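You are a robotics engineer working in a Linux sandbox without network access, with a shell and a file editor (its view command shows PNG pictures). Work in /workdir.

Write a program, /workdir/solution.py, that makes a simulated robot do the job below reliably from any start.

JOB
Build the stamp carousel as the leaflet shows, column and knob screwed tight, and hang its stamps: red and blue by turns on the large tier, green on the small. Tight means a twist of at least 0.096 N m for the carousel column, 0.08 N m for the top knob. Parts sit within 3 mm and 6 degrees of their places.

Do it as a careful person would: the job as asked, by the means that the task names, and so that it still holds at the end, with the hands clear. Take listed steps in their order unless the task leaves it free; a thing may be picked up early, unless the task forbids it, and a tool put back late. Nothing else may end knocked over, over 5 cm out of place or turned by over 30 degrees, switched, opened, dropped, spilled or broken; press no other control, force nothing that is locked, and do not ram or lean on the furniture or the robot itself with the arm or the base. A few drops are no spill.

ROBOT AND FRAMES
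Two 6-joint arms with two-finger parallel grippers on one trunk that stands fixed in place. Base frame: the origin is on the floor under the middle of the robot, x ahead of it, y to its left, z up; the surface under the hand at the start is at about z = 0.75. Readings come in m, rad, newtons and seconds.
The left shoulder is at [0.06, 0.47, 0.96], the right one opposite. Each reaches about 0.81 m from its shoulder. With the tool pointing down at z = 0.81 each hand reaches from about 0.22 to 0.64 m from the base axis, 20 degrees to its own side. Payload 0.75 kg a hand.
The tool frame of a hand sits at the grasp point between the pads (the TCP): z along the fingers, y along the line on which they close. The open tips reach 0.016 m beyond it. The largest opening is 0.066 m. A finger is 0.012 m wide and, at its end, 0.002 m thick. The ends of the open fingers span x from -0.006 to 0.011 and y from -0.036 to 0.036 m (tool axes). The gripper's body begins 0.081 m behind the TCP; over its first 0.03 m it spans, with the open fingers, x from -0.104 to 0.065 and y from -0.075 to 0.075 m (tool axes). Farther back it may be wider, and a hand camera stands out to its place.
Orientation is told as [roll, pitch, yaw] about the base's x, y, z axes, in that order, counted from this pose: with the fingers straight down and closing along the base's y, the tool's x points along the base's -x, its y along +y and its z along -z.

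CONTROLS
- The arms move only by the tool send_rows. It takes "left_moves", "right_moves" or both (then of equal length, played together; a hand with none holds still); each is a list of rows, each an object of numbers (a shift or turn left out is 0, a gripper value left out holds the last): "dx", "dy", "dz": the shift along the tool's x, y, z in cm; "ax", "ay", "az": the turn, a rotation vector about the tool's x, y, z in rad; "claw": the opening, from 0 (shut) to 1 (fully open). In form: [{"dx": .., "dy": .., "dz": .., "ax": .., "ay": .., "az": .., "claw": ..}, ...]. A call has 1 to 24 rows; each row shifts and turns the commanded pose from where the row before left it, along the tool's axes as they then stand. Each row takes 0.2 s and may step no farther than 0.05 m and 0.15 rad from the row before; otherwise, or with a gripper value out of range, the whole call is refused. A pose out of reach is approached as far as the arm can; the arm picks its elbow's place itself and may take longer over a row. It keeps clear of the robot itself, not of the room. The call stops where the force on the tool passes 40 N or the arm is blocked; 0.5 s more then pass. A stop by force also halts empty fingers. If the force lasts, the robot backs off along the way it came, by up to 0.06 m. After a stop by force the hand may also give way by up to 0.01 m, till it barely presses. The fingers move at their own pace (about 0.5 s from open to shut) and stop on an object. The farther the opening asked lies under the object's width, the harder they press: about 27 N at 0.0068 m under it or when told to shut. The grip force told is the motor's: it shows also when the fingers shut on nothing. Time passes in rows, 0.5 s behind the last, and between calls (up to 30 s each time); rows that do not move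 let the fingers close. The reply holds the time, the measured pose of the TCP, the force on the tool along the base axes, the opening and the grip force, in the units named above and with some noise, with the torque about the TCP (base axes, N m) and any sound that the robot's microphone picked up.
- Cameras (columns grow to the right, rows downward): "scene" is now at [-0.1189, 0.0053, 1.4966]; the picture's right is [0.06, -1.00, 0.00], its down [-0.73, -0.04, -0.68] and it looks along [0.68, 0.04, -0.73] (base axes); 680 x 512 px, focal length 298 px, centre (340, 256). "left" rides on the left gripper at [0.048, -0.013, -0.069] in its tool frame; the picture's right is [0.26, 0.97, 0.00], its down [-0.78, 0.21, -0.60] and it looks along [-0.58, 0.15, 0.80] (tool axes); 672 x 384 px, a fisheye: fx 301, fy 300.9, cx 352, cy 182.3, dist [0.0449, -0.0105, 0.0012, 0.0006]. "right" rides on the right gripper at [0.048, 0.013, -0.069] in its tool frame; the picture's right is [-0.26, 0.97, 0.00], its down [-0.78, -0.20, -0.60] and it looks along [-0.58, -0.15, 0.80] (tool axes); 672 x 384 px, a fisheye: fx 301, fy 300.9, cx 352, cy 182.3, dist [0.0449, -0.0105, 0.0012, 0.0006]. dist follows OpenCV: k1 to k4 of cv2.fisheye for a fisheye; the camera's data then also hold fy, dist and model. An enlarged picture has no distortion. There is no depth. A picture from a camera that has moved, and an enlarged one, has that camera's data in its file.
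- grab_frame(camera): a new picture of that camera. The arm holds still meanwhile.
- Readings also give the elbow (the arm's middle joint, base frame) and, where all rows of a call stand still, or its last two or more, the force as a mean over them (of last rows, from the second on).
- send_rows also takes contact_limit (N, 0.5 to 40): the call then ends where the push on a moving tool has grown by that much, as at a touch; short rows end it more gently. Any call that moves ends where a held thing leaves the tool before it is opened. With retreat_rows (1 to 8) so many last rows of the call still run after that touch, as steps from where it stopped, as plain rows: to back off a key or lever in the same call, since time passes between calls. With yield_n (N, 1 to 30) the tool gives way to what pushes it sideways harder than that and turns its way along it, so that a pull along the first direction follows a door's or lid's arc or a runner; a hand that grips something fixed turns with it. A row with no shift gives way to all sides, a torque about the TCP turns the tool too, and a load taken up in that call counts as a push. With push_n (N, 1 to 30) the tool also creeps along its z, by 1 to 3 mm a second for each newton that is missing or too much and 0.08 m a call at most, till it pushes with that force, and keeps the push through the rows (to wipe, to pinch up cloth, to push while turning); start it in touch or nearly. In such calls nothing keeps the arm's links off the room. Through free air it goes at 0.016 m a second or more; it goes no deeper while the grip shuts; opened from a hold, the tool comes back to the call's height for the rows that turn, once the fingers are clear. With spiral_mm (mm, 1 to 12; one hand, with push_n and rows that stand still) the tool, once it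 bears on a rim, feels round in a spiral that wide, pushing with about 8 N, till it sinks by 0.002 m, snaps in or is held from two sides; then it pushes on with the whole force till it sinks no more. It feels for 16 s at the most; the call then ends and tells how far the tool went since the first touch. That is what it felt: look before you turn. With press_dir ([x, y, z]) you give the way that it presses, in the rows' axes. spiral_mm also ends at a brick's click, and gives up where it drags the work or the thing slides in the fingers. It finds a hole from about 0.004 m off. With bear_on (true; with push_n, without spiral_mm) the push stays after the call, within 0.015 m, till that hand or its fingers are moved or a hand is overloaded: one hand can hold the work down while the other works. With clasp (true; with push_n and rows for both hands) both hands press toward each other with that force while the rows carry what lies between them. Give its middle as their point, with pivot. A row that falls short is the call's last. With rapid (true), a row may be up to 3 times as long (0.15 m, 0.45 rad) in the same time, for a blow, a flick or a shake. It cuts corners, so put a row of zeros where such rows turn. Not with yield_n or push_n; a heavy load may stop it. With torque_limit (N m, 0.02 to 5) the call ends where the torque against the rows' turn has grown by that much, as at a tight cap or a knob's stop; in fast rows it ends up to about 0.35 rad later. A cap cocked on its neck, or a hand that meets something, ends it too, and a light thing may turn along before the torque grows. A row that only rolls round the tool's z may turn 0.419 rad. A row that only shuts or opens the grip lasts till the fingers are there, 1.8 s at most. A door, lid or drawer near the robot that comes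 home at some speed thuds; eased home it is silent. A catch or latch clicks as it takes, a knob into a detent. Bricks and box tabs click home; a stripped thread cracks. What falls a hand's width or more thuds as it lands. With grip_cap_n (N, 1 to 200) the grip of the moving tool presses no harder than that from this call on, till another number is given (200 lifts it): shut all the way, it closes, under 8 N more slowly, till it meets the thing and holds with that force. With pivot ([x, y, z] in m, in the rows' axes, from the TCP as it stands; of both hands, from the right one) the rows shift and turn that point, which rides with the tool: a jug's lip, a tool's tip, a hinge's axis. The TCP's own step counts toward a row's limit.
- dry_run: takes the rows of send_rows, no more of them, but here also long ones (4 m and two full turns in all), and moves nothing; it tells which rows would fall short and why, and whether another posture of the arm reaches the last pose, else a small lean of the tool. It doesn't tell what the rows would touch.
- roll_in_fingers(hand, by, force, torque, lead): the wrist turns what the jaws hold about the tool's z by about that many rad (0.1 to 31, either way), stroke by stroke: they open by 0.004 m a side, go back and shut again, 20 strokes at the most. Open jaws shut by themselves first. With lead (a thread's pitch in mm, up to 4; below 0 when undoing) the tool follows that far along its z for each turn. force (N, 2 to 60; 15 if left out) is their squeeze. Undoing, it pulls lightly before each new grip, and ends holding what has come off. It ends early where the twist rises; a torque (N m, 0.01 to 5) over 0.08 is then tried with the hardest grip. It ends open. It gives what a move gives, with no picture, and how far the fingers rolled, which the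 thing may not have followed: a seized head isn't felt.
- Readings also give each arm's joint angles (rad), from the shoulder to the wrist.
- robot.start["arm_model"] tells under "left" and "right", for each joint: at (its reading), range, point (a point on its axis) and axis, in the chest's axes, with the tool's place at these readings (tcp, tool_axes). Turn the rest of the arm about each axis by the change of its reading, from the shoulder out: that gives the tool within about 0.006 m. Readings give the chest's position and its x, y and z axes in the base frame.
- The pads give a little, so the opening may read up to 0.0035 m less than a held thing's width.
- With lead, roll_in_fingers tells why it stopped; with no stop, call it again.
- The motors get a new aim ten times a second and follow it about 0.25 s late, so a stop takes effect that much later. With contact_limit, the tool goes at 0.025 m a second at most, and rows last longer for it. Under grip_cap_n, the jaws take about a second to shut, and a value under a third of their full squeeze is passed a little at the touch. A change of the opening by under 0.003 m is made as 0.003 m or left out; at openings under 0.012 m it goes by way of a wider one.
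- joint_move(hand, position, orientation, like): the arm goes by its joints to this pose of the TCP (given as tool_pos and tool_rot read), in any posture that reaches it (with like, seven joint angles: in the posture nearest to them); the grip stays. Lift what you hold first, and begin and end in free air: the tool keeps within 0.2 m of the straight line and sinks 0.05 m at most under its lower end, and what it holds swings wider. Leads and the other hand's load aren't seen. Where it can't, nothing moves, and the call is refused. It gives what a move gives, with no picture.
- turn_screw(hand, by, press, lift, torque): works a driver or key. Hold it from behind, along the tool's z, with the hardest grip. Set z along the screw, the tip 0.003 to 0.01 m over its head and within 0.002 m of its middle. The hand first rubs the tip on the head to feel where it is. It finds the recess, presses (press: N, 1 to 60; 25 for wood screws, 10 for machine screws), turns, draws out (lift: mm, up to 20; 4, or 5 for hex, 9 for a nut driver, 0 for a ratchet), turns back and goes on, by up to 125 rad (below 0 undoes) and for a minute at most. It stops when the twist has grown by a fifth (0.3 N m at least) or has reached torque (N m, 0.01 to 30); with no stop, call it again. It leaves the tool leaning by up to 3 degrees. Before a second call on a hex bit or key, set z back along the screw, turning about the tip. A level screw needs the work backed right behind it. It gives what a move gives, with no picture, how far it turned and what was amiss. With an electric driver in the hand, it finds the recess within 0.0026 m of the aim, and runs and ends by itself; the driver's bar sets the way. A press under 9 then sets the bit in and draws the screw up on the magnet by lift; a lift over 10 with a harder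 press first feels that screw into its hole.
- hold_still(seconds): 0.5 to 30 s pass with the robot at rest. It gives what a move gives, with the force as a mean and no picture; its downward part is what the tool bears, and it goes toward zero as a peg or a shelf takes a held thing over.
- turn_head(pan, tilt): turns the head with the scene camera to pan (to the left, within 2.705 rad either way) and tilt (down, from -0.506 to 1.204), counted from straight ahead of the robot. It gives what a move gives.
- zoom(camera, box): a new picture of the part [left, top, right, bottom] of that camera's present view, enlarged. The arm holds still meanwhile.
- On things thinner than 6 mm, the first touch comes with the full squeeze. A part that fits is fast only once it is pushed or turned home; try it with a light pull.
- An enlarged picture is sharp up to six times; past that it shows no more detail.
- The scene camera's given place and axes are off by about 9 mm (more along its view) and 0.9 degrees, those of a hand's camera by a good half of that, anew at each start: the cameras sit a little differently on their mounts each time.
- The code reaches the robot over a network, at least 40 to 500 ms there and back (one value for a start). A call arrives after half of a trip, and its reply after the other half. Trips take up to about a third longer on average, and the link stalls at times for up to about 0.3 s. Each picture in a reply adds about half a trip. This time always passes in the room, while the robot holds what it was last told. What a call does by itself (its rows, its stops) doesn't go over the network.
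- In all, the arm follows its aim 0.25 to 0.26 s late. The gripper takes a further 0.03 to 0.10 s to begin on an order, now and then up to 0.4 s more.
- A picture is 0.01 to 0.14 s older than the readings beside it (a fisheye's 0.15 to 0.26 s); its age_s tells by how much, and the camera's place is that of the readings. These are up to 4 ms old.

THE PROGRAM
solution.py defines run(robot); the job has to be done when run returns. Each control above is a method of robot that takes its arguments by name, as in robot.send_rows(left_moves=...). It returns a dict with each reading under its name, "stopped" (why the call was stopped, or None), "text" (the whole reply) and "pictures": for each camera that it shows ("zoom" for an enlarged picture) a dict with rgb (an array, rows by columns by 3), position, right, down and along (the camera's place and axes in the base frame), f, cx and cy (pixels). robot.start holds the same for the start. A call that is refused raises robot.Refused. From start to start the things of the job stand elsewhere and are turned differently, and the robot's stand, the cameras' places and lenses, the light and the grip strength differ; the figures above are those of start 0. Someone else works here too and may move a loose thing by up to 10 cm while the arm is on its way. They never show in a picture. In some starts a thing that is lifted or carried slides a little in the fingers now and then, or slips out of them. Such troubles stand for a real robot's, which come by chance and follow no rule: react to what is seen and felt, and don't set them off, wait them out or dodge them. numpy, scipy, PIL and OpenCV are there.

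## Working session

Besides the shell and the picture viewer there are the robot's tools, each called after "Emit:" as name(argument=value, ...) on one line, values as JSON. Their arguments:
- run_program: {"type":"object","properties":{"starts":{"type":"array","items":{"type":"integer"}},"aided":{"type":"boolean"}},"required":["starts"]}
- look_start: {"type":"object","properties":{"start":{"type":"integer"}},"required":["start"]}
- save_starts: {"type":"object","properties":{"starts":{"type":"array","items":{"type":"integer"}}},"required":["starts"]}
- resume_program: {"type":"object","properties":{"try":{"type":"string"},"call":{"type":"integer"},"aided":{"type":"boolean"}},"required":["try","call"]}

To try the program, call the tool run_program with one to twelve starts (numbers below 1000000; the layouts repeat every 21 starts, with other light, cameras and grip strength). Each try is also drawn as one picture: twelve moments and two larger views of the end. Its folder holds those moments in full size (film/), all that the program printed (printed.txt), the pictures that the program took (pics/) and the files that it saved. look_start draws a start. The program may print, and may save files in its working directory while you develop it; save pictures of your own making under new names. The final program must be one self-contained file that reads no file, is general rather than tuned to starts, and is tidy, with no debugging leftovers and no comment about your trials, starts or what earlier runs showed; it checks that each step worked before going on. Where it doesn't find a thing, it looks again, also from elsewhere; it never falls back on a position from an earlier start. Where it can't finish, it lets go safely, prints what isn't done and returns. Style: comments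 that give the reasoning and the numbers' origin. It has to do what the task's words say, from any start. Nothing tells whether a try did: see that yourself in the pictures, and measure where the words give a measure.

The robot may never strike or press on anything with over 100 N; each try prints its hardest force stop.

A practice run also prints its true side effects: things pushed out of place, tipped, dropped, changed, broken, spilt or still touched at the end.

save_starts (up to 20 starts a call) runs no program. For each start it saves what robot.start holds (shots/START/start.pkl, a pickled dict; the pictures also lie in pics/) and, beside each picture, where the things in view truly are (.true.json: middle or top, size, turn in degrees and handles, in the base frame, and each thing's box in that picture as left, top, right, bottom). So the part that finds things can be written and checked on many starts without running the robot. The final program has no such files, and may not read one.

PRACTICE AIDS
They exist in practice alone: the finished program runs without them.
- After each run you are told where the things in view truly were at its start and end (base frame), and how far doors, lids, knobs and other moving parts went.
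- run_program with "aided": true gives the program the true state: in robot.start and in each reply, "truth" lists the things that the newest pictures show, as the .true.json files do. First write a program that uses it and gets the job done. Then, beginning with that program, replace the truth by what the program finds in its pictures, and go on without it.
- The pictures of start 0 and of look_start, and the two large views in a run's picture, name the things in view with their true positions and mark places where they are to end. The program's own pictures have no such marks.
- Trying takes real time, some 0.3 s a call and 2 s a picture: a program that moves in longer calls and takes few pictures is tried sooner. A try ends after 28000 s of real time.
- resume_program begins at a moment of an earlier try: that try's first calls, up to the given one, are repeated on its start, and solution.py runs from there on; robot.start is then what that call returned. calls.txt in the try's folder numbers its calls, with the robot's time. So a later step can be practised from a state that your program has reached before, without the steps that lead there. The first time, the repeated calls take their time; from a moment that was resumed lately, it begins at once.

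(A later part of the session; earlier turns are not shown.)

```bash
cd /workdir && diff -r dev/src_026 src
```

```text
diff -r dev/src_026/p7_bench.py src/p7_bench.py
25a26,27
>         # For a hung stamp: how far out in its slot it was last seen, and the tries to push it home.
>         self.out, self.tries = 0, 0
diff -r dev/src_026/p8_handling.py src/p8_handling.py
121c121,122
<         """The best arm and grip for a part. One that has just gone wrong costs more."""
---
>         """The best arm and grip for a part. One that has just gone wrong costs a little more, for
>         that may be chance, and much more if it does so again."""
125c126
<                 cost = 2 * (grip.lean - kind.lean) ** 2 + 0.5 * self.tried.count((kind, arm, grip))
---
>                 cost = 2 * (grip.lean - kind.lean) ** 2 + self.tried.count((kind, arm, grip)) ** 3 / 2
diff -r dev/src_026/p9b_stamps.py src/p9b_stamps.py
10,11c10,13
< # lips on them, lightly against the slot's end, and down to just over the plate.
< WAY_IN = np.array([(35, 0, 8), (-1.5, 0, 8), (-1.5, 0, 1)]) * MM
---
> # lips on them, 2 mm past the slot's end, which the hand may fall short by, and down to just over
> # the plate.
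> WAY_IN = np.array([(35, 0, 8), (-2.5, 0, 8), (-2.5, 0, 1)]) * MM
> STAND_OFF = pose(t=-0.035 * EZ)         # back along the fingers till they are clear of a stamp's head
49,52c51,54
<     def sight_tier(self, tier, view, doubt, *but):
<         """Refits how a tier is turned, to within that many rad, by its forks and its stamps but
<         these. Tells the shift between where this camera sees it and where it is taken to be."""
<         stamps = [stamp for stamp in tier.stamps.values() if stamp not in but]
---
>     def sight_tier(self, tier, view, doubt):
>         """Refits how a tier is turned, to within that many rad, by its forks and its stamps. Tells
>         the shift between where this camera sees it and where it is taken to be."""
>         stamps = tier.stamps.values()
145c147,148
<         """The cost of hanging a stamp in a fork at this angle, and the tool's poses on the way."""
---
>         """The cost of hanging a stamp in a fork at this angle, and the tool's poses on the way. By
>         then, only stamps still stand about; a hand held level comes down among them."""
147a151
>         gone = [part for part in self.loose if part.kind.shape is not STAMP]
149c153
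<                                 self.obstacles(tier, *tier.stamps.values(), *self.loose))
---
>                                 self.obstacles(tier, *tier.stamps.values(), *gone))
174c178,179
<         """Fits a stamp that should be in its fork, or farther out in the slot."""
---
>         """Fits a stamp that should be in its fork and, if it is in plain sight, measures how far out
>         in the slot it hangs."""
175a181
>         seat = apply(stamp.pose, -HANG * EZ) + shift
177,178c183,185
<                      spread([4 * MM * x, 0.5 * MM * y, 0.4 * MM * EZ], [0.02 * x, 0.02 * y]),
<                      apply(stamp.pose, -HANG * EZ))
---
>                      spread([4 * MM * x, 0.5 * MM * y, 0.4 * MM * EZ], [0.02 * x, 0.02 * y]), seat)
>         if fit.seen > 0.7 and fit.score > 0.6:
>             stamp.out = (apply(fit.pose, -HANG * EZ) - seat) @ x
185c192,193
<         higher up and to one side from which the hand camera sees the most of its prongs."""
---
>         higher up and to one side from which the hand camera sees the most of its prongs, with no
>         loose stamp before them or before the held one."""
193,194c201,208
<         return max([tool, *tools[rooms > 5 * MM]],
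<                    key=lambda T: view.sees(apply(inv(T) @ fork, PRONGS)).sum())
---
>         prongs, standing = apply(fork, PRONGS), self.obstacles(stamp, *self.fitted)
> 
>         def sight(T):
>             marks = np.vstack([prongs, *STAMP.solid.at(T @ stamp.hold).spines(8)])
>             blocked = standing.hides(marks, apply(T, view.eye), 2 * MM).mean()
>             return -round(blocked, 1), view.sees(apply(inv(T), prongs)).sum()
> 
>         return max([tool, *tools[rooms > 5 * MM]], key=sight)
198,199c212,213
<         """Goes the way into a fork, and tells whether the hand got there. Friction leaves it up to
<         4 mm off; farther, the stamp has missed the slot."""
---
>         """Goes the way into a fork, and tells whether the hand got there. Friction and the slot's
>         end leave it up to 6 mm off; farther, the stamp has missed the slot."""
205c219
<         return norm(arm.miss(way[2])) < 5 * MM
---
>         return norm(arm.miss(way[2])) < 7 * MM
208,209c222
<         """Brings a held stamp into the fork at this angle, by way of the tool pose start. Tells the
<         tool's poses on the way in."""
---
>         """Brings a held stamp into the fork at this angle, by way of the tool pose start."""
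222c235
<                 return way
---
>                 return
225a239,252
>     def leave(self, arm, tier, fork):
>         """Lets go of the stamp in a fork. The hand camera looks along the slot, so it is the scene
>         camera that checks the stamp, with the arm out of its way."""
>         stamp = tier.stamps[fork]
>         arm.grip(stamp.kind.width + LOOSE_GRIP)
>         arm.move(arm.tool @ STAND_OFF)
>         self.park(arm)
>         view = self.portrait()
>         fit = self.fit_hung(stamp, view, self.sight_tier(tier, view, 0.2))
>         note("say", text=f"out {stamp.out * 1e3:.1f} seen {fit.seen:.2f}")  # dev
>         if fit.score < SEEN:
>             del tier.stamps[fork]
>             self.lose(stamp, "doesn't hang in its fork")
> 
239,262c266,301
<         way = self.insert(arm, stamp, tier, angle, run[0])
<         outward = unit((way[0] - way[1])[:3, 3])
<         # It has to be within 3 mm of its seat, and the picture tells that to about 0.7 mm. One that
<         # is farther out is gripped again and brought in; each time, a little more is let pass.
<         for most in np.array([1.5, 2, 2.5]) * MM:
<             arm.grip(kind.width + LOOSE_GRIP)
<             self.loose = [part for part in self.loose if part is not stamp]
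<             tier.stamps[fork], stamp.pose, stamp.hold = stamp, fork_at(tier, angle), None
<             arm.move(arm.tool @ pose(t=-0.035 * EZ))
<             view = self.close_up(arm)
<             shift = self.sight_tier(tier, view, 0.2, stamp)
<             fit = self.fit_hung(stamp, view, shift)
<             if fit.score < SEEN:
<                 del tier.stamps[fork]
<                 self.lose(stamp, "doesn't hang in its fork")
<             out = (apply(fit.pose, -HANG * EZ) - apply(stamp.pose, -HANG * EZ) - shift) @ outward
<             note("say", text=f"out {out * 1e3:.1f}")  # dev
<             if out < most:
<                 return
<             arm.move(shifted(way[2], (out - WAY_IN[2, 0]) * outward - WAY_IN[2, 2] * EZ))
<             arm.grip(0)
<             way = shifted(way, -0.5 * MM * outward)
<             self.slide_in(arm, way)
<         raise Trouble(f"the {kind.name} doesn't go home in its fork")
---
>         self.insert(arm, stamp, tier, angle, run[0])
>         self.loose.remove(stamp)
>         tier.stamps[fork], stamp.pose, stamp.hold = stamp, fork_at(tier, angle), None
>         self.leave(arm, tier, fork)
> 
>     def astray(self):
>         """The tier and the fork of each stamp that may be over 3 mm from its seat. The picture may
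>         err by 1.3 mm; with each try, less is allowed for that."""
>         return [(tier, fork) for tier in self.stack for fork, stamp in tier.stamps.items()
>                 if stamp.out + 1.3 * MM / (1 + stamp.tries) > 3 * MM]
> 
>     def push_home(self, tier, fork):
>         """Grips a hung stamp again and brings it in by as much as it is out."""
>         stamp, angle = tier.stamps[fork], fork * tier.kind.shape.period
>         stamp.tries += 1
>         for _ in range(4):
>             cost, run, arm = min([(*self.entry(arm, grip.hold, tier, angle), arm) for arm in self.arms
>                                   for grip in grips_for(stamp.kind)[:7]], key=lambda found: found[0])
>             note("say", text=f"pushing home {stamp.kind.name} {fork} out {stamp.out * 1e3:.1f} {arm.name} cost {cost:.2f}")  # dev
>             if cost < 1.3:
>                 break
>             self.turn_tier(tier, min((wrap(self.facing(arm, tier) - angle) for arm in self.arms), key=abs))
>         else:
>             raise Trouble(f"neither hand gets at the {stamp.kind.name} in its fork")
>         way = (WAY_IN - stamp.out * EX) @ stamp.pose[:3, :3].T
>         grasp = shifted(run[2], -way[2])
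>         self.use(arm)
>         self.travel(arm, grasp @ STAND_OFF, self.obstacles(), gap=stamp.kind.width + LOOSE_GRIP)
>         arm.move(grasp)
>         arm.settle(grasp)
>         self.clasp(arm, stamp, stamp.kind.width)
>         self.slide_in(arm, shifted(arm.tool, way))
>         stamp.out = 0
>         self.leave(arm, tier, fork)
>         if (tier, fork) in self.astray():
>             raise Trouble(f"the {stamp.kind.name} doesn't go home in its fork")
diff -r dev/src_026/p9c_job.py src/p9c_job.py
202a203
>         steps += [f"push a {tier.stamps[fork].kind.name} home" for tier, fork in self.astray()]
211a213,214
>         if self.astray():
>             return self.push_home(*self.astray()[0])
diff -r dev/src_026/z_dev.py src/z_dev.py
37c37
<     pack = lambda p: dict(name=p.kind.name, pose=p.pose, score=p.score, slack=p.slack, stamps={k: pack(s) for k, s in p.stamps.items()})
---
>     pack = lambda p: dict(name=p.kind.name, pose=p.pose, score=p.score, slack=p.slack, out=p.out, tries=p.tries, stamps={k: pack(s) for k, s in p.stamps.items()})
48c48
<         p = Part(KINDS[x['name']], x['pose'], x['score']); p.slack = x['slack']; p.stamps = {k: unpack(y) for k, y in x['stamps'].items()}; return p
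---
>         p = Part(KINDS[x['name']], x['pose'], x['score']); p.slack = x['slack']; p.out, p.tries = x.get('out', 0), x.get('tries', 0); p.stamps = {k: unpack(y) for k, y in x['stamps'].items()}; return p
```

```bash
cd /workdir && cat src/p9b_stamps.py src/p9c_job.py
```

```text
# --------------------------------------------------------------------------------------
# The stamps. One hangs by its head in a fork; the tiers spin, which brings each fork to hand.
# --------------------------------------------------------------------------------------
RED, BLUE, GREEN = (KINDS[colour + " stamp"] for colour in ("red", "blue", "green"))
FORK_RADIUS = {LARGE_TIER: 70 * MM, SMALL_TIER: 44 * MM}
HANG = -43.5 * MM       # a hung stamp's foot over its tier's: the plate, less foot and neck
# The way into a fork, outward and upward from the seat: from 18 mm before its tips, over the
# lips on them, 2 mm past the slot's end, which the hand may fall short by, and down to just over
# the plate.
WAY_IN = np.array([(35, 0, 8), (-2.5, 0, 8), (-2.5, 0, 1)]) * MM
STAND_OFF = pose(t=-0.035 * EZ)         # back along the fingers till they are clear of a stamp's head
PRONGS = np.array([(x, y, 3) for x in range(-5, 18, 3) for y in (-10, -6, 6, 10)]) * MM - HANG * EZ


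def fork_at(tier, angle):
    """The pose of a stamp in a fork at this angle on the tier; its x points outward."""
    return tier.pose @ pose(turn(angle * EZ)) @ pose(t=(FORK_RADIUS[tier.kind.shape], 0, HANG))


class Hanger(Builder):
    def tier_for(self, kind):
        """The tier that takes a kind of stamp; until it is on the stand, an imagined one."""
        level = 4 if kind is GREEN else 2
        if level < len(self.stack):
            return self.stack[level]
        return Part(STACK[level].kind, self.on_axis(STACK[level].seat)[0])

    def free_forks(self, kind):
        """The forks that may take a kind of stamp: red and blue go by turns."""
        tier = self.tier_for(kind)
        return [k for k in range(round(2 * np.pi / tier.kind.shape.period))
                if all(k != j and (kind is GREEN or ((k - j) % 2 == 0) == (stamp.kind is kind))
                       for j, stamp in tier.stamps.items())]

    def green_offset(self):
        """The least turn of the small tier that brings the greens in line with the reds, as the
        leaflet's view from above has them."""
        red = next(part for part in self.fitted if part.kind is RED)
        return wrap(bearing(red.pose[:3, 0]) - bearing(self.tier_for(GREEN).pose[:3, 0]), np.pi / 2)

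    # ---- turning the tiers

    @staticmethod
    def move_tier(tier, T):
        tier.pose = T
        for k, stamp in tier.stamps.items():
            stamp.pose = fork_at(tier, k * tier.kind.shape.period)

    def sight_tier(self, tier, view, doubt):
        """Refits how a tier is turned, to within that many rad, by its forks and its stamps. Tells
        the shift between where this camera sees it and where it is taken to be."""
        stamps = tier.stamps.values()
        laden = Shape(tier.kind.shape,
                      *[Placed(STAMP, inv(tier.pose) @ stamp.pose) for stamp in stamps])
        fit = locate(laden, tier.pose, self.screened(view, tier, *stamps),
                     spread([1.5 * MM * EX, 1.5 * MM * EY, 0.55 * MM * EZ], [doubt / 2.5 * EZ]),
                     tier.pose[:3, 3])
        show(tier.kind.name, view, laden, fit)  # dev
        note("resting", name=tier.kind.name, was=tier.pose, now=fit.pose, score=fit.score, seen=fit.seen)  # dev
        if fit.seen < 0.15:                     # hidden by the arm
            return np.zeros(3)
        if fit.score < SEEN:
            raise Trouble(f"the {tier.kind.name} isn't to be seen")
        self.move_tier(tier, pose(fit.pose[:3, :3], tier.pose[:3, 3]))
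        return (fit.pose - tier.pose)[:3, 3]

    def portrait(self):
        """The carousel from the scene camera, but for what the busy arm hides."""
        view = self.scene(apply(self.stand, box_points((-0.095, -0.095, 0), (0.095, 0.095, 0.16), 1)))
        if self.busy:
            view.fingers = self.busy.body()
        return view

    def sight_tiers(self, view):
        for tier in self.stack:
            if tier.kind.shape in FORK_RADIUS:
                self.sight_tier(tier, view, tier.kind.shape.period / 2)

    def pushes(self, arm, tier, angle):
        """Runs of tool poses that turn a tier by an angle: the shut fingers dip between two forks,
        outside the stamps' heads, and push one of them along."""
        period = tier.kind.shape.period
        radius = FORK_RADIUS[tier.kind.shape] + 10 * MM
        touch = 17 * MM / radius                # half a fork and half the fingers
        facing = bearing(self.stand[:3, 3] - apply(self.base, arm.chain.shoulder))
        runs = []
        for fork in bearing(tier.pose[:3, 0]) + np.arange(0, 2 * np.pi - 0.1, period):
            first = fork - np.sign(angle) * min(period / 2, touch + 0.2)
            last = fork - np.sign(angle) * touch + angle
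            back = last - np.sign(angle) * 0.08
            angles = np.r_[first, np.linspace(first, last, 7), back, back]
            places = tier.pose[:3, 3] + np.c_[radius * np.cos(angles), radius * np.sin(angles),
                                              np.r_[0.03, [-0.003] * 8, 0.03]]
            for lean in (0.35, 0.6, 0.8):
                for follows in (1, 0.5):
                    yaws = facing + follows * np.unwrap(wrap(angles + np.pi - facing))
                    runs.append([pose(tool_axes(yaw, lean), place) @ pose(t=-PAD)
                                 for place, yaw in zip(places, yaws)])
        return np.array(runs)

    def turn_tier(self, tier, angle):
        """Turns a tier by this angle, or by as much of it as one push does. The small tier rides
        on the large one, so the hand keeps out of all the room that it sweeps."""
        obstacles = self.obstacles(tier, *tier.stamps.values())
        if tier.kind.shape is LARGE_TIER:
            obstacles = Rods.join([obstacles, Rods(CAROUSEL.rows[1:]).at(self.stand)])
        for share in (1, 0.7, 0.45, 0.25):
            by = share * np.clip(angle, -2.4, 2.4)
            for arm in sorted(self.arms, key=lambda arm: arm is not self.busy):
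                runs = self.pushes(arm, tier, by)
                cost, k = self.best_run(arm, runs, 0, obstacles)
                if cost < 2:
                    self.use(arm)
                    run = runs[k]
                    self.travel(arm, run[0], self.obstacles(), gap=0)
                    arc = [blend(a, b, share) for a, b in zip(run[1:7], run[2:8]) for share in (0, 0.5)]
                    arm.follow((arm.line(arm.tool, run[1]), SLOW),
                               (arm.model.angles(np.array([*arc, run[7]])), SLOW / 2),
                               (arm.line(run[7], run[8]), SLOW), (arm.line(run[8], run[9]), SLOW))
                    for upper in self.stack[self.stack.index(tier):]:
                        self.move_tier(upper, upper.pose @ pose(turn(by * EZ)))
                    note("say", text=f"pushed {tier.kind.name} by {by:.2f} of {angle:.2f} with {arm.name} cost {cost:.2f}")  # dev
                    return self.sight_tiers(self.portrait())
        raise Trouble(f"neither hand can turn the {tier.kind.name}")

    def line_up_greens(self):
        """Turns the small tier till the greens are in line with the reds to 0.035 rad, which is what
        a picture tells. A push may fall short by 0.09 rad, so the next adds what the last lacked."""
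        extra = 0
        for _ in range(4):
            asked = self.green_offset()
            if abs(asked) < 0.035:
                return
            self.turn_tier(self.tier_for(GREEN), asked + extra)
            left = self.green_offset()
            extra = np.clip(extra + left, -0.09, 0.09) if left * asked > 0 else 0

    # ---- hanging

    def facing(self, arm, tier):
        """The angle on a tier that points at an arm's shoulder."""
        return bearing(apply(inv(tier.pose) @ self.base, arm.chain.shoulder))

    def entry(self, arm, hold, tier, angle):
        """The cost of hanging a stamp in a fork at this angle, and the tool's poses on the way. By
        then, only stamps still stand about; a hand held level comes down among them."""
        fork = fork_at(tier, angle)
        runs = shifted(fork, WAY_IN @ fork[:3, :3].T) @ SPINS[:, None] @ inv(hold)
        gone = [part for part in self.loose if part.kind.shape is not STAMP]
        cost, k = self.best_run(arm, runs, RED.width + LOOSE_GRIP,
                                self.obstacles(tier, *tier.stamps.values(), *gone))
        return cost, runs[k]

    def way_in(self, kind, arm, hold):
        if kind.shape is not STAMP:
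            return super().way_in(kind, arm, hold)
        tier = self.tier_for(kind)
        return self.entry(arm, hold, tier, self.facing(arm, tier))

    def fetch_fork(self, kind, arm, hold):
        """Turns a stamp's tier till a fork for it is handy; tells the fork and the way into it."""
        tier = self.tier_for(kind)
        period = tier.kind.shape.period
        for _ in range(6):
            facing = self.facing(arm, tier)
            fork = min(self.free_forks(kind), key=lambda k: abs(wrap(k * period - facing)))
            aside = wrap(facing - fork * period)
            cost, run = self.entry(arm, hold, tier, fork * period)
            note("say", text=f"fork {fork} aside {aside:.2f} cost {cost:.2f}")  # dev
            if abs(aside) < 1.1 and cost < self.way_in(kind, arm, hold)[0] + 0.6:
                return fork, run
            self.turn_tier(tier, aside)
        raise Trouble(f"the {tier.kind.name} doesn't turn")

    def fit_hung(self, stamp, view, shift):
        """Fits a stamp that should be in its fork and, if it is in plain sight, measures how far out
        in the slot it hangs."""
        x, y = stamp.pose[:3, :2].T
        seat = apply(stamp.pose, -HANG * EZ) + shift
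        fit = locate(STAMP, shifted(stamp.pose, shift), self.screened(view, stamp),
                     spread([4 * MM * x, 0.5 * MM * y, 0.4 * MM * EZ], [0.02 * x, 0.02 * y]), seat)
        if fit.seen > 0.7 and fit.score > 0.6:
            stamp.out = (apply(fit.pose, -HANG * EZ) - seat) @ x
        show("hung", view, STAMP, fit)  # dev
        note("resting", name=stamp.kind.name, was=shifted(stamp.pose, shift), now=fit.pose, score=fit.score, seen=fit.seen)  # dev
        return fit

    def vantage(self, arm, stamp, fork, tool):
        """With the tool at its pose before a fork, the held stamp hides that fork. Tells a pose
        higher up and to one side from which the hand camera sees the most of its prongs, with no
        loose stamp before them or before the held one."""
        view = View(arm.lens, arm.model.mount())
        view.fingers, view.screens = Fingers(np.eye(4), arm.gap), STAMP.core.at(stamp.hold)
        shifts = np.array([(0, y, z) for z in (35, 50, 20) for y in (-20, 20, -30, 30)]) * MM
        tools = shifted(tool, shifts @ fork[:3, :3].T)
        tools = tools[self.strain(arm, tools[:, None]) < np.inf]
        rooms = self.clearance(arm, arm.model.angles(tools), arm.gap, self.obstacles(stamp),
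                               STAMP.solid.at(stamp.hold))
        prongs, standing = apply(fork, PRONGS), self.obstacles(stamp, *self.fitted)

        def sight(T):
            marks = np.vstack([prongs, *STAMP.solid.at(T @ stamp.hold).spines(8)])
            blocked = standing.hides(marks, apply(T, view.eye), 2 * MM).mean()
            return -round(blocked, 1), view.sees(apply(inv(T), prongs)).sum()

        return max([tool, *tools[rooms > 5 * MM]], key=sight)

    @staticmethod
    def slide_in(arm, way):
        """Goes the way into a fork, and tells whether the hand got there. Friction and the slot's
        end leave it up to 6 mm off; farther, the stamp has missed the slot."""
        arm.move(way[1], pace=SLOW / 2)
        if norm(arm.miss(way[1])) > 1.2 * MM:
            arm.move(way[1])
        arm.move(way[2])
        note("say", text=f"in fork, miss {(arm.miss(way[2]) * 1e3).round(1)}")  # dev
        return norm(arm.miss(way[2])) < 7 * MM

    def insert(self, arm, stamp, tier, angle, start):
        """Brings a held stamp into the fork at this angle, by way of the tool pose start."""
        for _ in range(3):
            self.carry(arm, stamp, self.vantage(arm, stamp, fork_at(tier, angle), start))
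            view = self.close_up(arm)
            self.find_held(arm, stamp, view)
            shift = self.sight_tier(tier, view, 0.2)
            seat = shifted(fork_at(tier, angle), shift)
            way = np.array([nearest_spin(stamp.pose, T) @ inv(stamp.hold)
                            for T in shifted(seat, WAY_IN @ seat[:3, :3].T)])
            start = way[0]
            self.carry(arm, stamp, start)
            arm.settle(start)
            if self.slide_in(arm, way):
                return
            arm.move(way[1], start)
        raise Trouble(f"the {stamp.kind.name} doesn't go into its fork")

    def leave(self, arm, tier, fork):
        """Lets go of the stamp in a fork. The hand camera looks along the slot, so it is the scene
        camera that checks the stamp, with the arm out of its way."""
        stamp = tier.stamps[fork]
        arm.grip(stamp.kind.width + LOOSE_GRIP)
        arm.move(arm.tool @ STAND_OFF)
        self.park(arm)
        view = self.portrait()
        fit = self.fit_hung(stamp, view, self.sight_tier(tier, view, 0.2))
        note("say", text=f"out {stamp.out * 1e3:.1f} seen {fit.seen:.2f}")  # dev
        if fit.score < SEEN:
            del tier.stamps[fork]
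            self.lose(stamp, "doesn't hang in its fork")

    def hang(self, kind):
        if self.fitted == self.stack:           # screwing the knob on may have turned the tiers
            self.sight_tiers(self.portrait())
        plan = self.prepare(kind)
        arm, stamp, tier = plan.arm, plan.part, self.tier_for(kind)
        fork, run = self.fetch_fork(kind, arm, plan.grip.hold)
        angle = fork * tier.kind.shape.period
        foot = apply(run[0] @ plan.grip.hold, 0.01 * EZ)
        for other in self.loose:
            if other is not stamp and other.solid.distance(foot) < 0.022:
                if self.relocate(other, shun=foot):
                    return
        self.pick(plan)
        self.insert(arm, stamp, tier, angle, run[0])
        self.loose.remove(stamp)
        tier.stamps[fork], stamp.pose, stamp.hold = stamp, fork_at(tier, angle), None
        self.leave(arm, tier, fork)

    def astray(self):
        """The tier and the fork of each stamp that may be over 3 mm from its seat. The picture may
        err by 1.3 mm; with each try, less is allowed for that."""
        return [(tier, fork) for tier in self.stack for fork, stamp in tier.stamps.items()
                if stamp.out + 1.3 * MM / (1 + stamp.tries) > 3 * MM]

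    def push_home(self, tier, fork):
        """Grips a hung stamp again and brings it in by as much as it is out."""
        stamp, angle = tier.stamps[fork], fork * tier.kind.shape.period
        stamp.tries += 1
        for _ in range(4):
            cost, run, arm = min([(*self.entry(arm, grip.hold, tier, angle), arm) for arm in self.arms
                                  for grip in grips_for(stamp.kind)[:7]], key=lambda found: found[0])
            note("say", text=f"pushing home {stamp.kind.name} {fork} out {stamp.out * 1e3:.1f} {arm.name} cost {cost:.2f}")  # dev
            if cost < 1.3:
                break
            self.turn_tier(tier, min((wrap(self.facing(arm, tier) - angle) for arm in self.arms), key=abs))
        else:
            raise Trouble(f"neither hand gets at the {stamp.kind.name} in its fork")
        way = (WAY_IN - stamp.out * EX) @ stamp.pose[:3, :3].T
        grasp = shifted(run[2], -way[2])
        self.use(arm)
        self.travel(arm, grasp @ STAND_OFF, self.obstacles(), gap=stamp.kind.width + LOOSE_GRIP)
        arm.move(grasp)
        arm.settle(grasp)
        self.clasp(arm, stamp, stamp.kind.width)
        self.slide_in(arm, shifted(arm.tool, way))
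        stamp.out = 0
        self.leave(arm, tier, fork)
        if (tier, fork) in self.astray():
            raise Trouble(f"the {stamp.kind.name} doesn't go home in its fork")


# --------------------------------------------------------------------------------------
# The job as a whole: taking stock of what is where, and going on from there after a mishap.
# --------------------------------------------------------------------------------------
MISHAPS = 8             # so many in a row with no step done, and the job is given up
LAST_TURN = 0.065       # rad that the greens may be out of line: 6 degrees, less a picture's error
# Nine marks in each searched square, 1 cm over the ground, to tell what a camera has in sight.
MARKS = CELLS[:, None] + grid((SHIFT_X, 0.02, 1), (SHIFT_Y, 0.02, 1))[:, :3]
MARKS = MARKS.reshape(-1, 3) + (ground(MARKS).reshape(-1, 1) + 0.01) * EZ


def score(part):
    return part.score


class Job(Hanger):
    def lacking(self, kind):
        return kind.count - sum(part.kind is kind for part in self.loose + self.fitted)

    def missing(self):
        return [kind for kind in KINDS.values() if self.lacking(kind) > 0]

    def accept(self, part):
        """Takes a find for a loose part, if one is lacking and no other stands there."""
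        vacant = self.obstacles().distance(part.middle + 6 * MM * EZ) > 4 * MM
        if self.lacking(part.kind) > 0 and vacant:
            note("say", text=f"found {part.kind.name} {(part.middle * 1e3).round()} {part.score:.2f} {'' if part.upright else 'lying'}")  # dev
            self.loose.append(part)
        return part in self.loose

    def belief(self, kind, fit, earlier):
        """The evidence for a find, less for each time that a closer look found nothing there, and
        less by the table's front edge and its back, where screws and clutter pass for parts. It is
        more if it agrees with an earlier doubtful find, which was seen from elsewhere."""
        middle = apply(fit.pose, kind.middle)
        misled = sum(other is kind and norm(spot - middle) < 0.012 for other, spot in self.mirages)
        own = evidence(fit) - 0.08 * misled - 0.14 * (not -0.165 < middle[0] < 0.185)
        echo = max([0] + [part.score for part in earlier
                          if part.kind is kind and norm(part.middle - middle) < 5 * MM])
        return max(own, echo) + 0.07 if min(own, echo) > 0.55 else own

    def survey(self, views, cells, earlier=()):
        """Searches these squares for the parts that are lacking, and tells the doubtful finds.
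        Distinct kinds come first and are masked, so that plain ones aren't seen in them."""
        def mask(solid):
            for view in views:
                view.cover(solid.corners(16), 2)

        for view in views:
            view.screens = Rods([])
            view.discount(BOARD, np.eye(4))
        for solid in [BASE.solid.at(self.stand)] + [part.solid for part in self.loose + self.fitted]:
            mask(solid)
        doubts = []
        for rests in (slice(1), slice(1, None)):
            for kind in self.missing():
                for rank, fit in enumerate(search(kind, kind.rests[rests], views, cells, 14)):
                    if self.lacking(kind) <= 0 or evidence(fit) < 0.4:
                        break
                    if rank < 3 and kind.shape is KNOB:
                        fit = best_rest(kind, fit, views)
                    part = Part(kind, fit.pose, self.belief(kind, fit, earlier))
                    if part.score > (0.55 if kind.hue else SURE) and self.accept(part):
                        mask(part.solid)
                    else:
                        doubts.append(part)
        return doubts

    def lookouts(self):
        """Poses for a look with a hand camera: the arm, the pose, and how well it sees each mark,
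        from 1 within 0.18 m to 0 at 0.38 m, where a bush is only 8 pixels high."""
        places = [np.array([x, y, z]) for x in (-0.18, -0.1, -0.02, 0.06)
                  for y in np.arange(-5, 6) * 0.09 for z in (0.12, 0.2)]
        obstacles, found = self.obstacles(), []
        for arm in self.arms:
            shoulder = apply(self.base, arm.chain.shoulder)
            q = arm.model.angles(np.array([pose(tool_axes(bearing(place - shoulder) + yaw, lean), place)
                                           for place in places for yaw in (-1.1, 0, 1.1)
                                           for lean in (-0.4, 0.1)]))
            q = q[arm.model.ease(q) > 0.15]
            view = View(arm.lens, arm.model.mount())
            view.fingers = Fingers(np.eye(4), OPEN)
            for T in arm.model.tool(q[self.clearance(arm, q, OPEN, obstacles) > 0.03]):
                local = apply(inv(T), MARKS)
                sight = np.clip((0.38 - norm(local - view.eye)) / 0.2, 0, 1)
                sight[sight > 0] *= view.sees(local[sight > 0])
                sight[sight > 0] *= ~obstacles.hides(MARKS[sight > 0], apply(T, view.eye), 4 * MM)
                found.append((arm, T, sight))
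        return found

    def look_around(self, views, doubts):
        """Searches with the hand cameras: first at the best doubtful finds, round where a part was
        lost and in what the scene camera's views don't show, then everywhere. If that finds nothing
        sure, the best doubtful finds are tried."""
        worth = 0.15 + ~np.any([view.sees(MARKS) for view in views], axis=0)
        worth += 2 * (norm((MARKS - self.lost_at)[:, :2]) < 0.1)
        for kind in self.missing():
            for part in sorted((part for part in doubts if part.kind is kind), key=score)[-3:]:
                worth[norm(MARKS - part.middle).argmin()] += 300 * max(part.score - 0.45, 0)
        lookouts = self.lookouts()
        for _ in range(min(12, len(lookouts))):
            gains = [sight @ worth * (1 if arm is self.busy else 0.8) for arm, _, sight in lookouts]
            arm, T, sight = lookouts.pop(np.argmax(gains))
            self.use(arm)
            self.travel(arm, T, self.obstacles(), gap=OPEN, margin=0.03)
            note("say", text=f"lookout {arm.name} {(T[:3, 3] * 1e3).round()} for {[k.name for k in self.missing()]}")  # dev
            in_sight = CELLS[sight.reshape(len(CELLS), -1).any(1)]
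            doubts += self.survey([self.close_up(arm)], in_sight, doubts)
            worth *= 1 - 0.85 * sight
            if not self.missing():
                return
        for part in sorted(doubts, key=score, reverse=True):
            if part.score > 0.5:
                self.accept(part)

    def review_forks(self, view):
        """Goes by what the picture shows in the forks, where it is plain."""
        for kind in (RED, BLUE, GREEN):
            tier = self.tier_for(kind)
            shift = self.sight_tier(tier, view, 0.1)
            taken = [k for k, stamp in tier.stamps.items() if stamp.kind is kind]
            for k in taken + self.free_forks(kind):
                stamp = tier.stamps.get(k) or Part(kind, fork_at(tier, k * tier.kind.shape.period))
                if k in tier.stamps or self.lacking(kind):
                    fit = self.fit_hung(stamp, view, shift)
                    coloured = kind.colours(view, fit.pose)
                    if coloured and fit.score > SEEN + 0.05:
                        tier.stamps[k] = stamp
                    elif not coloured and fit.score < SEEN and fit.seen > 0.6:
                        tier.stamps.pop(k, None)

    def review(self):
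        """Looks the carousel over. A part that slipped from the fingers may well be in its place."""
        view = self.portrait()
        fit = self.fit_stand(view, 0.04)
        if fit.score > SEEN and norm((fit.pose - self.stand)[:2, 3]) > 4 * MM:
            self.move_stand(fit.pose)
        self.sight_tiers(view)
        if len(self.stack) == len(STACK):
            return self.review_forks(view)
        step = STACK[len(self.stack)]
        if self.lacking(step.kind):
            part = Part(step.kind, self.on_axis(step.seat)[0])
            part.pose[2, 3] += (step.tip - ENTRY - step.seat) / 2 * part.slack
            if self.sight_seat(part, view):
                self.stack.append(part)

    def take_stock(self):
        """With both arms parked: finds out anew where everything is."""
        views = self.overview(0.004)
        self.follow_board(views)
        for part in list(self.loose):
            view = self.screened(clearest(views, part.middle), part)
            fit = align(part.kind.shape, part.pose, [view],
                        spread([4 * MM * EX, 4 * MM * EY], [0.15 * EZ]), 3 * MM)
            if fit.seen > 0.5 and (fit.score < SEEN or not part.kind.colours(view, fit.pose)):
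                note("say", text=f"gone {part.kind.name} {(part.middle * 1e3).round()} {fit.score:.2f}")  # dev
                self.loose.remove(part)
        doubts = self.survey(views, CELLS)
        self.review()
        try:
            self.unseen = max([-1] + [kind.shape.height for kind in self.missing()])
            for arm in self.arms[::-1]:
                if not arm.calibrated:
                    self.use(arm)
                    self.calibrate(arm)
            if self.missing():
                self.look_around(views, doubts)
        finally:
            self.unseen = -1

    def clear_hands(self):
        """Puts down what a hand may still hold, and parks it."""
        arm = self.busy
        for part in [part for part in self.loose if part.hold is not None]:
            part.pose, self.lost_at = arm.tool @ part.hold, arm.tool[:3, 3]
            try:
                if arm.gap < 3 * MM:
                    raise Trouble(f"the {part.kind.name} has slipped out")
                self.set_down(arm, part, sum(self.free_spots(part), []))
            except Trouble:
                self.loose.remove(part)
        if arm:
            if arm.reply[arm.name + "_grip_force"] > 5 and arm.gap > 3 * MM:
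                arm.grip(min(arm.gap + LOOSE_GRIP, OPEN))
            self.withdraw(arm)
            self.park(arm)
            self.busy = None

    def start_afresh(self):
        self.clear_hands()
        for arm in self.arms[::-1]:
            arm.anchor(self.parking(arm))
        if not any(arm.calibrated for arm in self.arms):
            self.find_board()
        self.take_stock()

    def undone(self):
        """What the leaflet still asks for, in its order."""
        steps = [f"tighten the {part.kind.name}" for part in self.stack if part.slack]
        steps += [f"fit the {step.kind.name}" for step in STACK[len(self.stack):]]
        steps += [f"push a {tier.stamps[fork].kind.name} home" for tier, fork in self.astray()]
        for kind in (RED, BLUE, GREEN):
            steps += [f"hang a {kind.name}"] * (kind.count - sum(p.kind is kind for p in self.fitted))
        if not steps and abs(self.green_offset()) > LAST_TURN:
            steps.append("turn the greens in line with the reds")
        return steps

    def step(self):
        if len(self.stack) < len(STACK) or self.stack[-1].slack:
            return self.build()
        if self.astray():
            return self.push_home(*self.astray()[0])
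        for kind in (RED, BLUE, GREEN):
            if sum(part.kind is kind for part in self.fitted) < kind.count:
                return self.hang(kind)
        self.line_up_greens()

    def work(self):
        """Goes through the leaflet. After a mishap, and once more at the end, it takes stock."""
        mishaps, fewest, in_doubt = 0, np.inf, True
        in_doubt = not STATE  # dev
        while mishaps < MISHAPS:
            try:
                if in_doubt:
                    self.start_afresh()
                    checkpoint(self, f"stock{COUNT['call']}")  # dev
                    if not self.undone():
                        return
                self.step()
                checkpoint(self, f"step{len(self.fitted)}" + "s" * (bool(self.stack) and self.stack[-1].slack))  # dev
                if len(self.fitted) >= STOP: return  # dev
                in_doubt = not self.undone()
                if len(self.undone()) < fewest:
                    mishaps, fewest, self.tried, self.mirages = 0, len(self.undone()), [], []
                mishaps += len(self.undone()) <= 1 and not in_doubt
            except Exception as why:            # whatever it was, the hands have to be got clear
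                note("say", text="TROUBLE " + repr(why) + str([x.split(', in ')[1] for x in traceback.format_exc().split('\n') if ', in ' in x][1:]))  # dev
                if not isinstance(why, Trouble): note("crash", text=traceback.format_exc())  # dev
                print(f"Mishap: {why}.")
                mishaps, in_doubt = mishaps + 1, not isinstance(why, Rethink)
        with suppress(Exception):
            self.clear_hands()


def run(robot):
    if STATE: restore(robot, STATE, Job)  # dev
    job = Job(robot)
    if STATE: job = restore(robot, STATE, Job)  # dev
    job.work()
    undone = job.undone()
    print("Not done: " + "; ".join(undone) + "." if undone else "The carousel is built and hung.")
```

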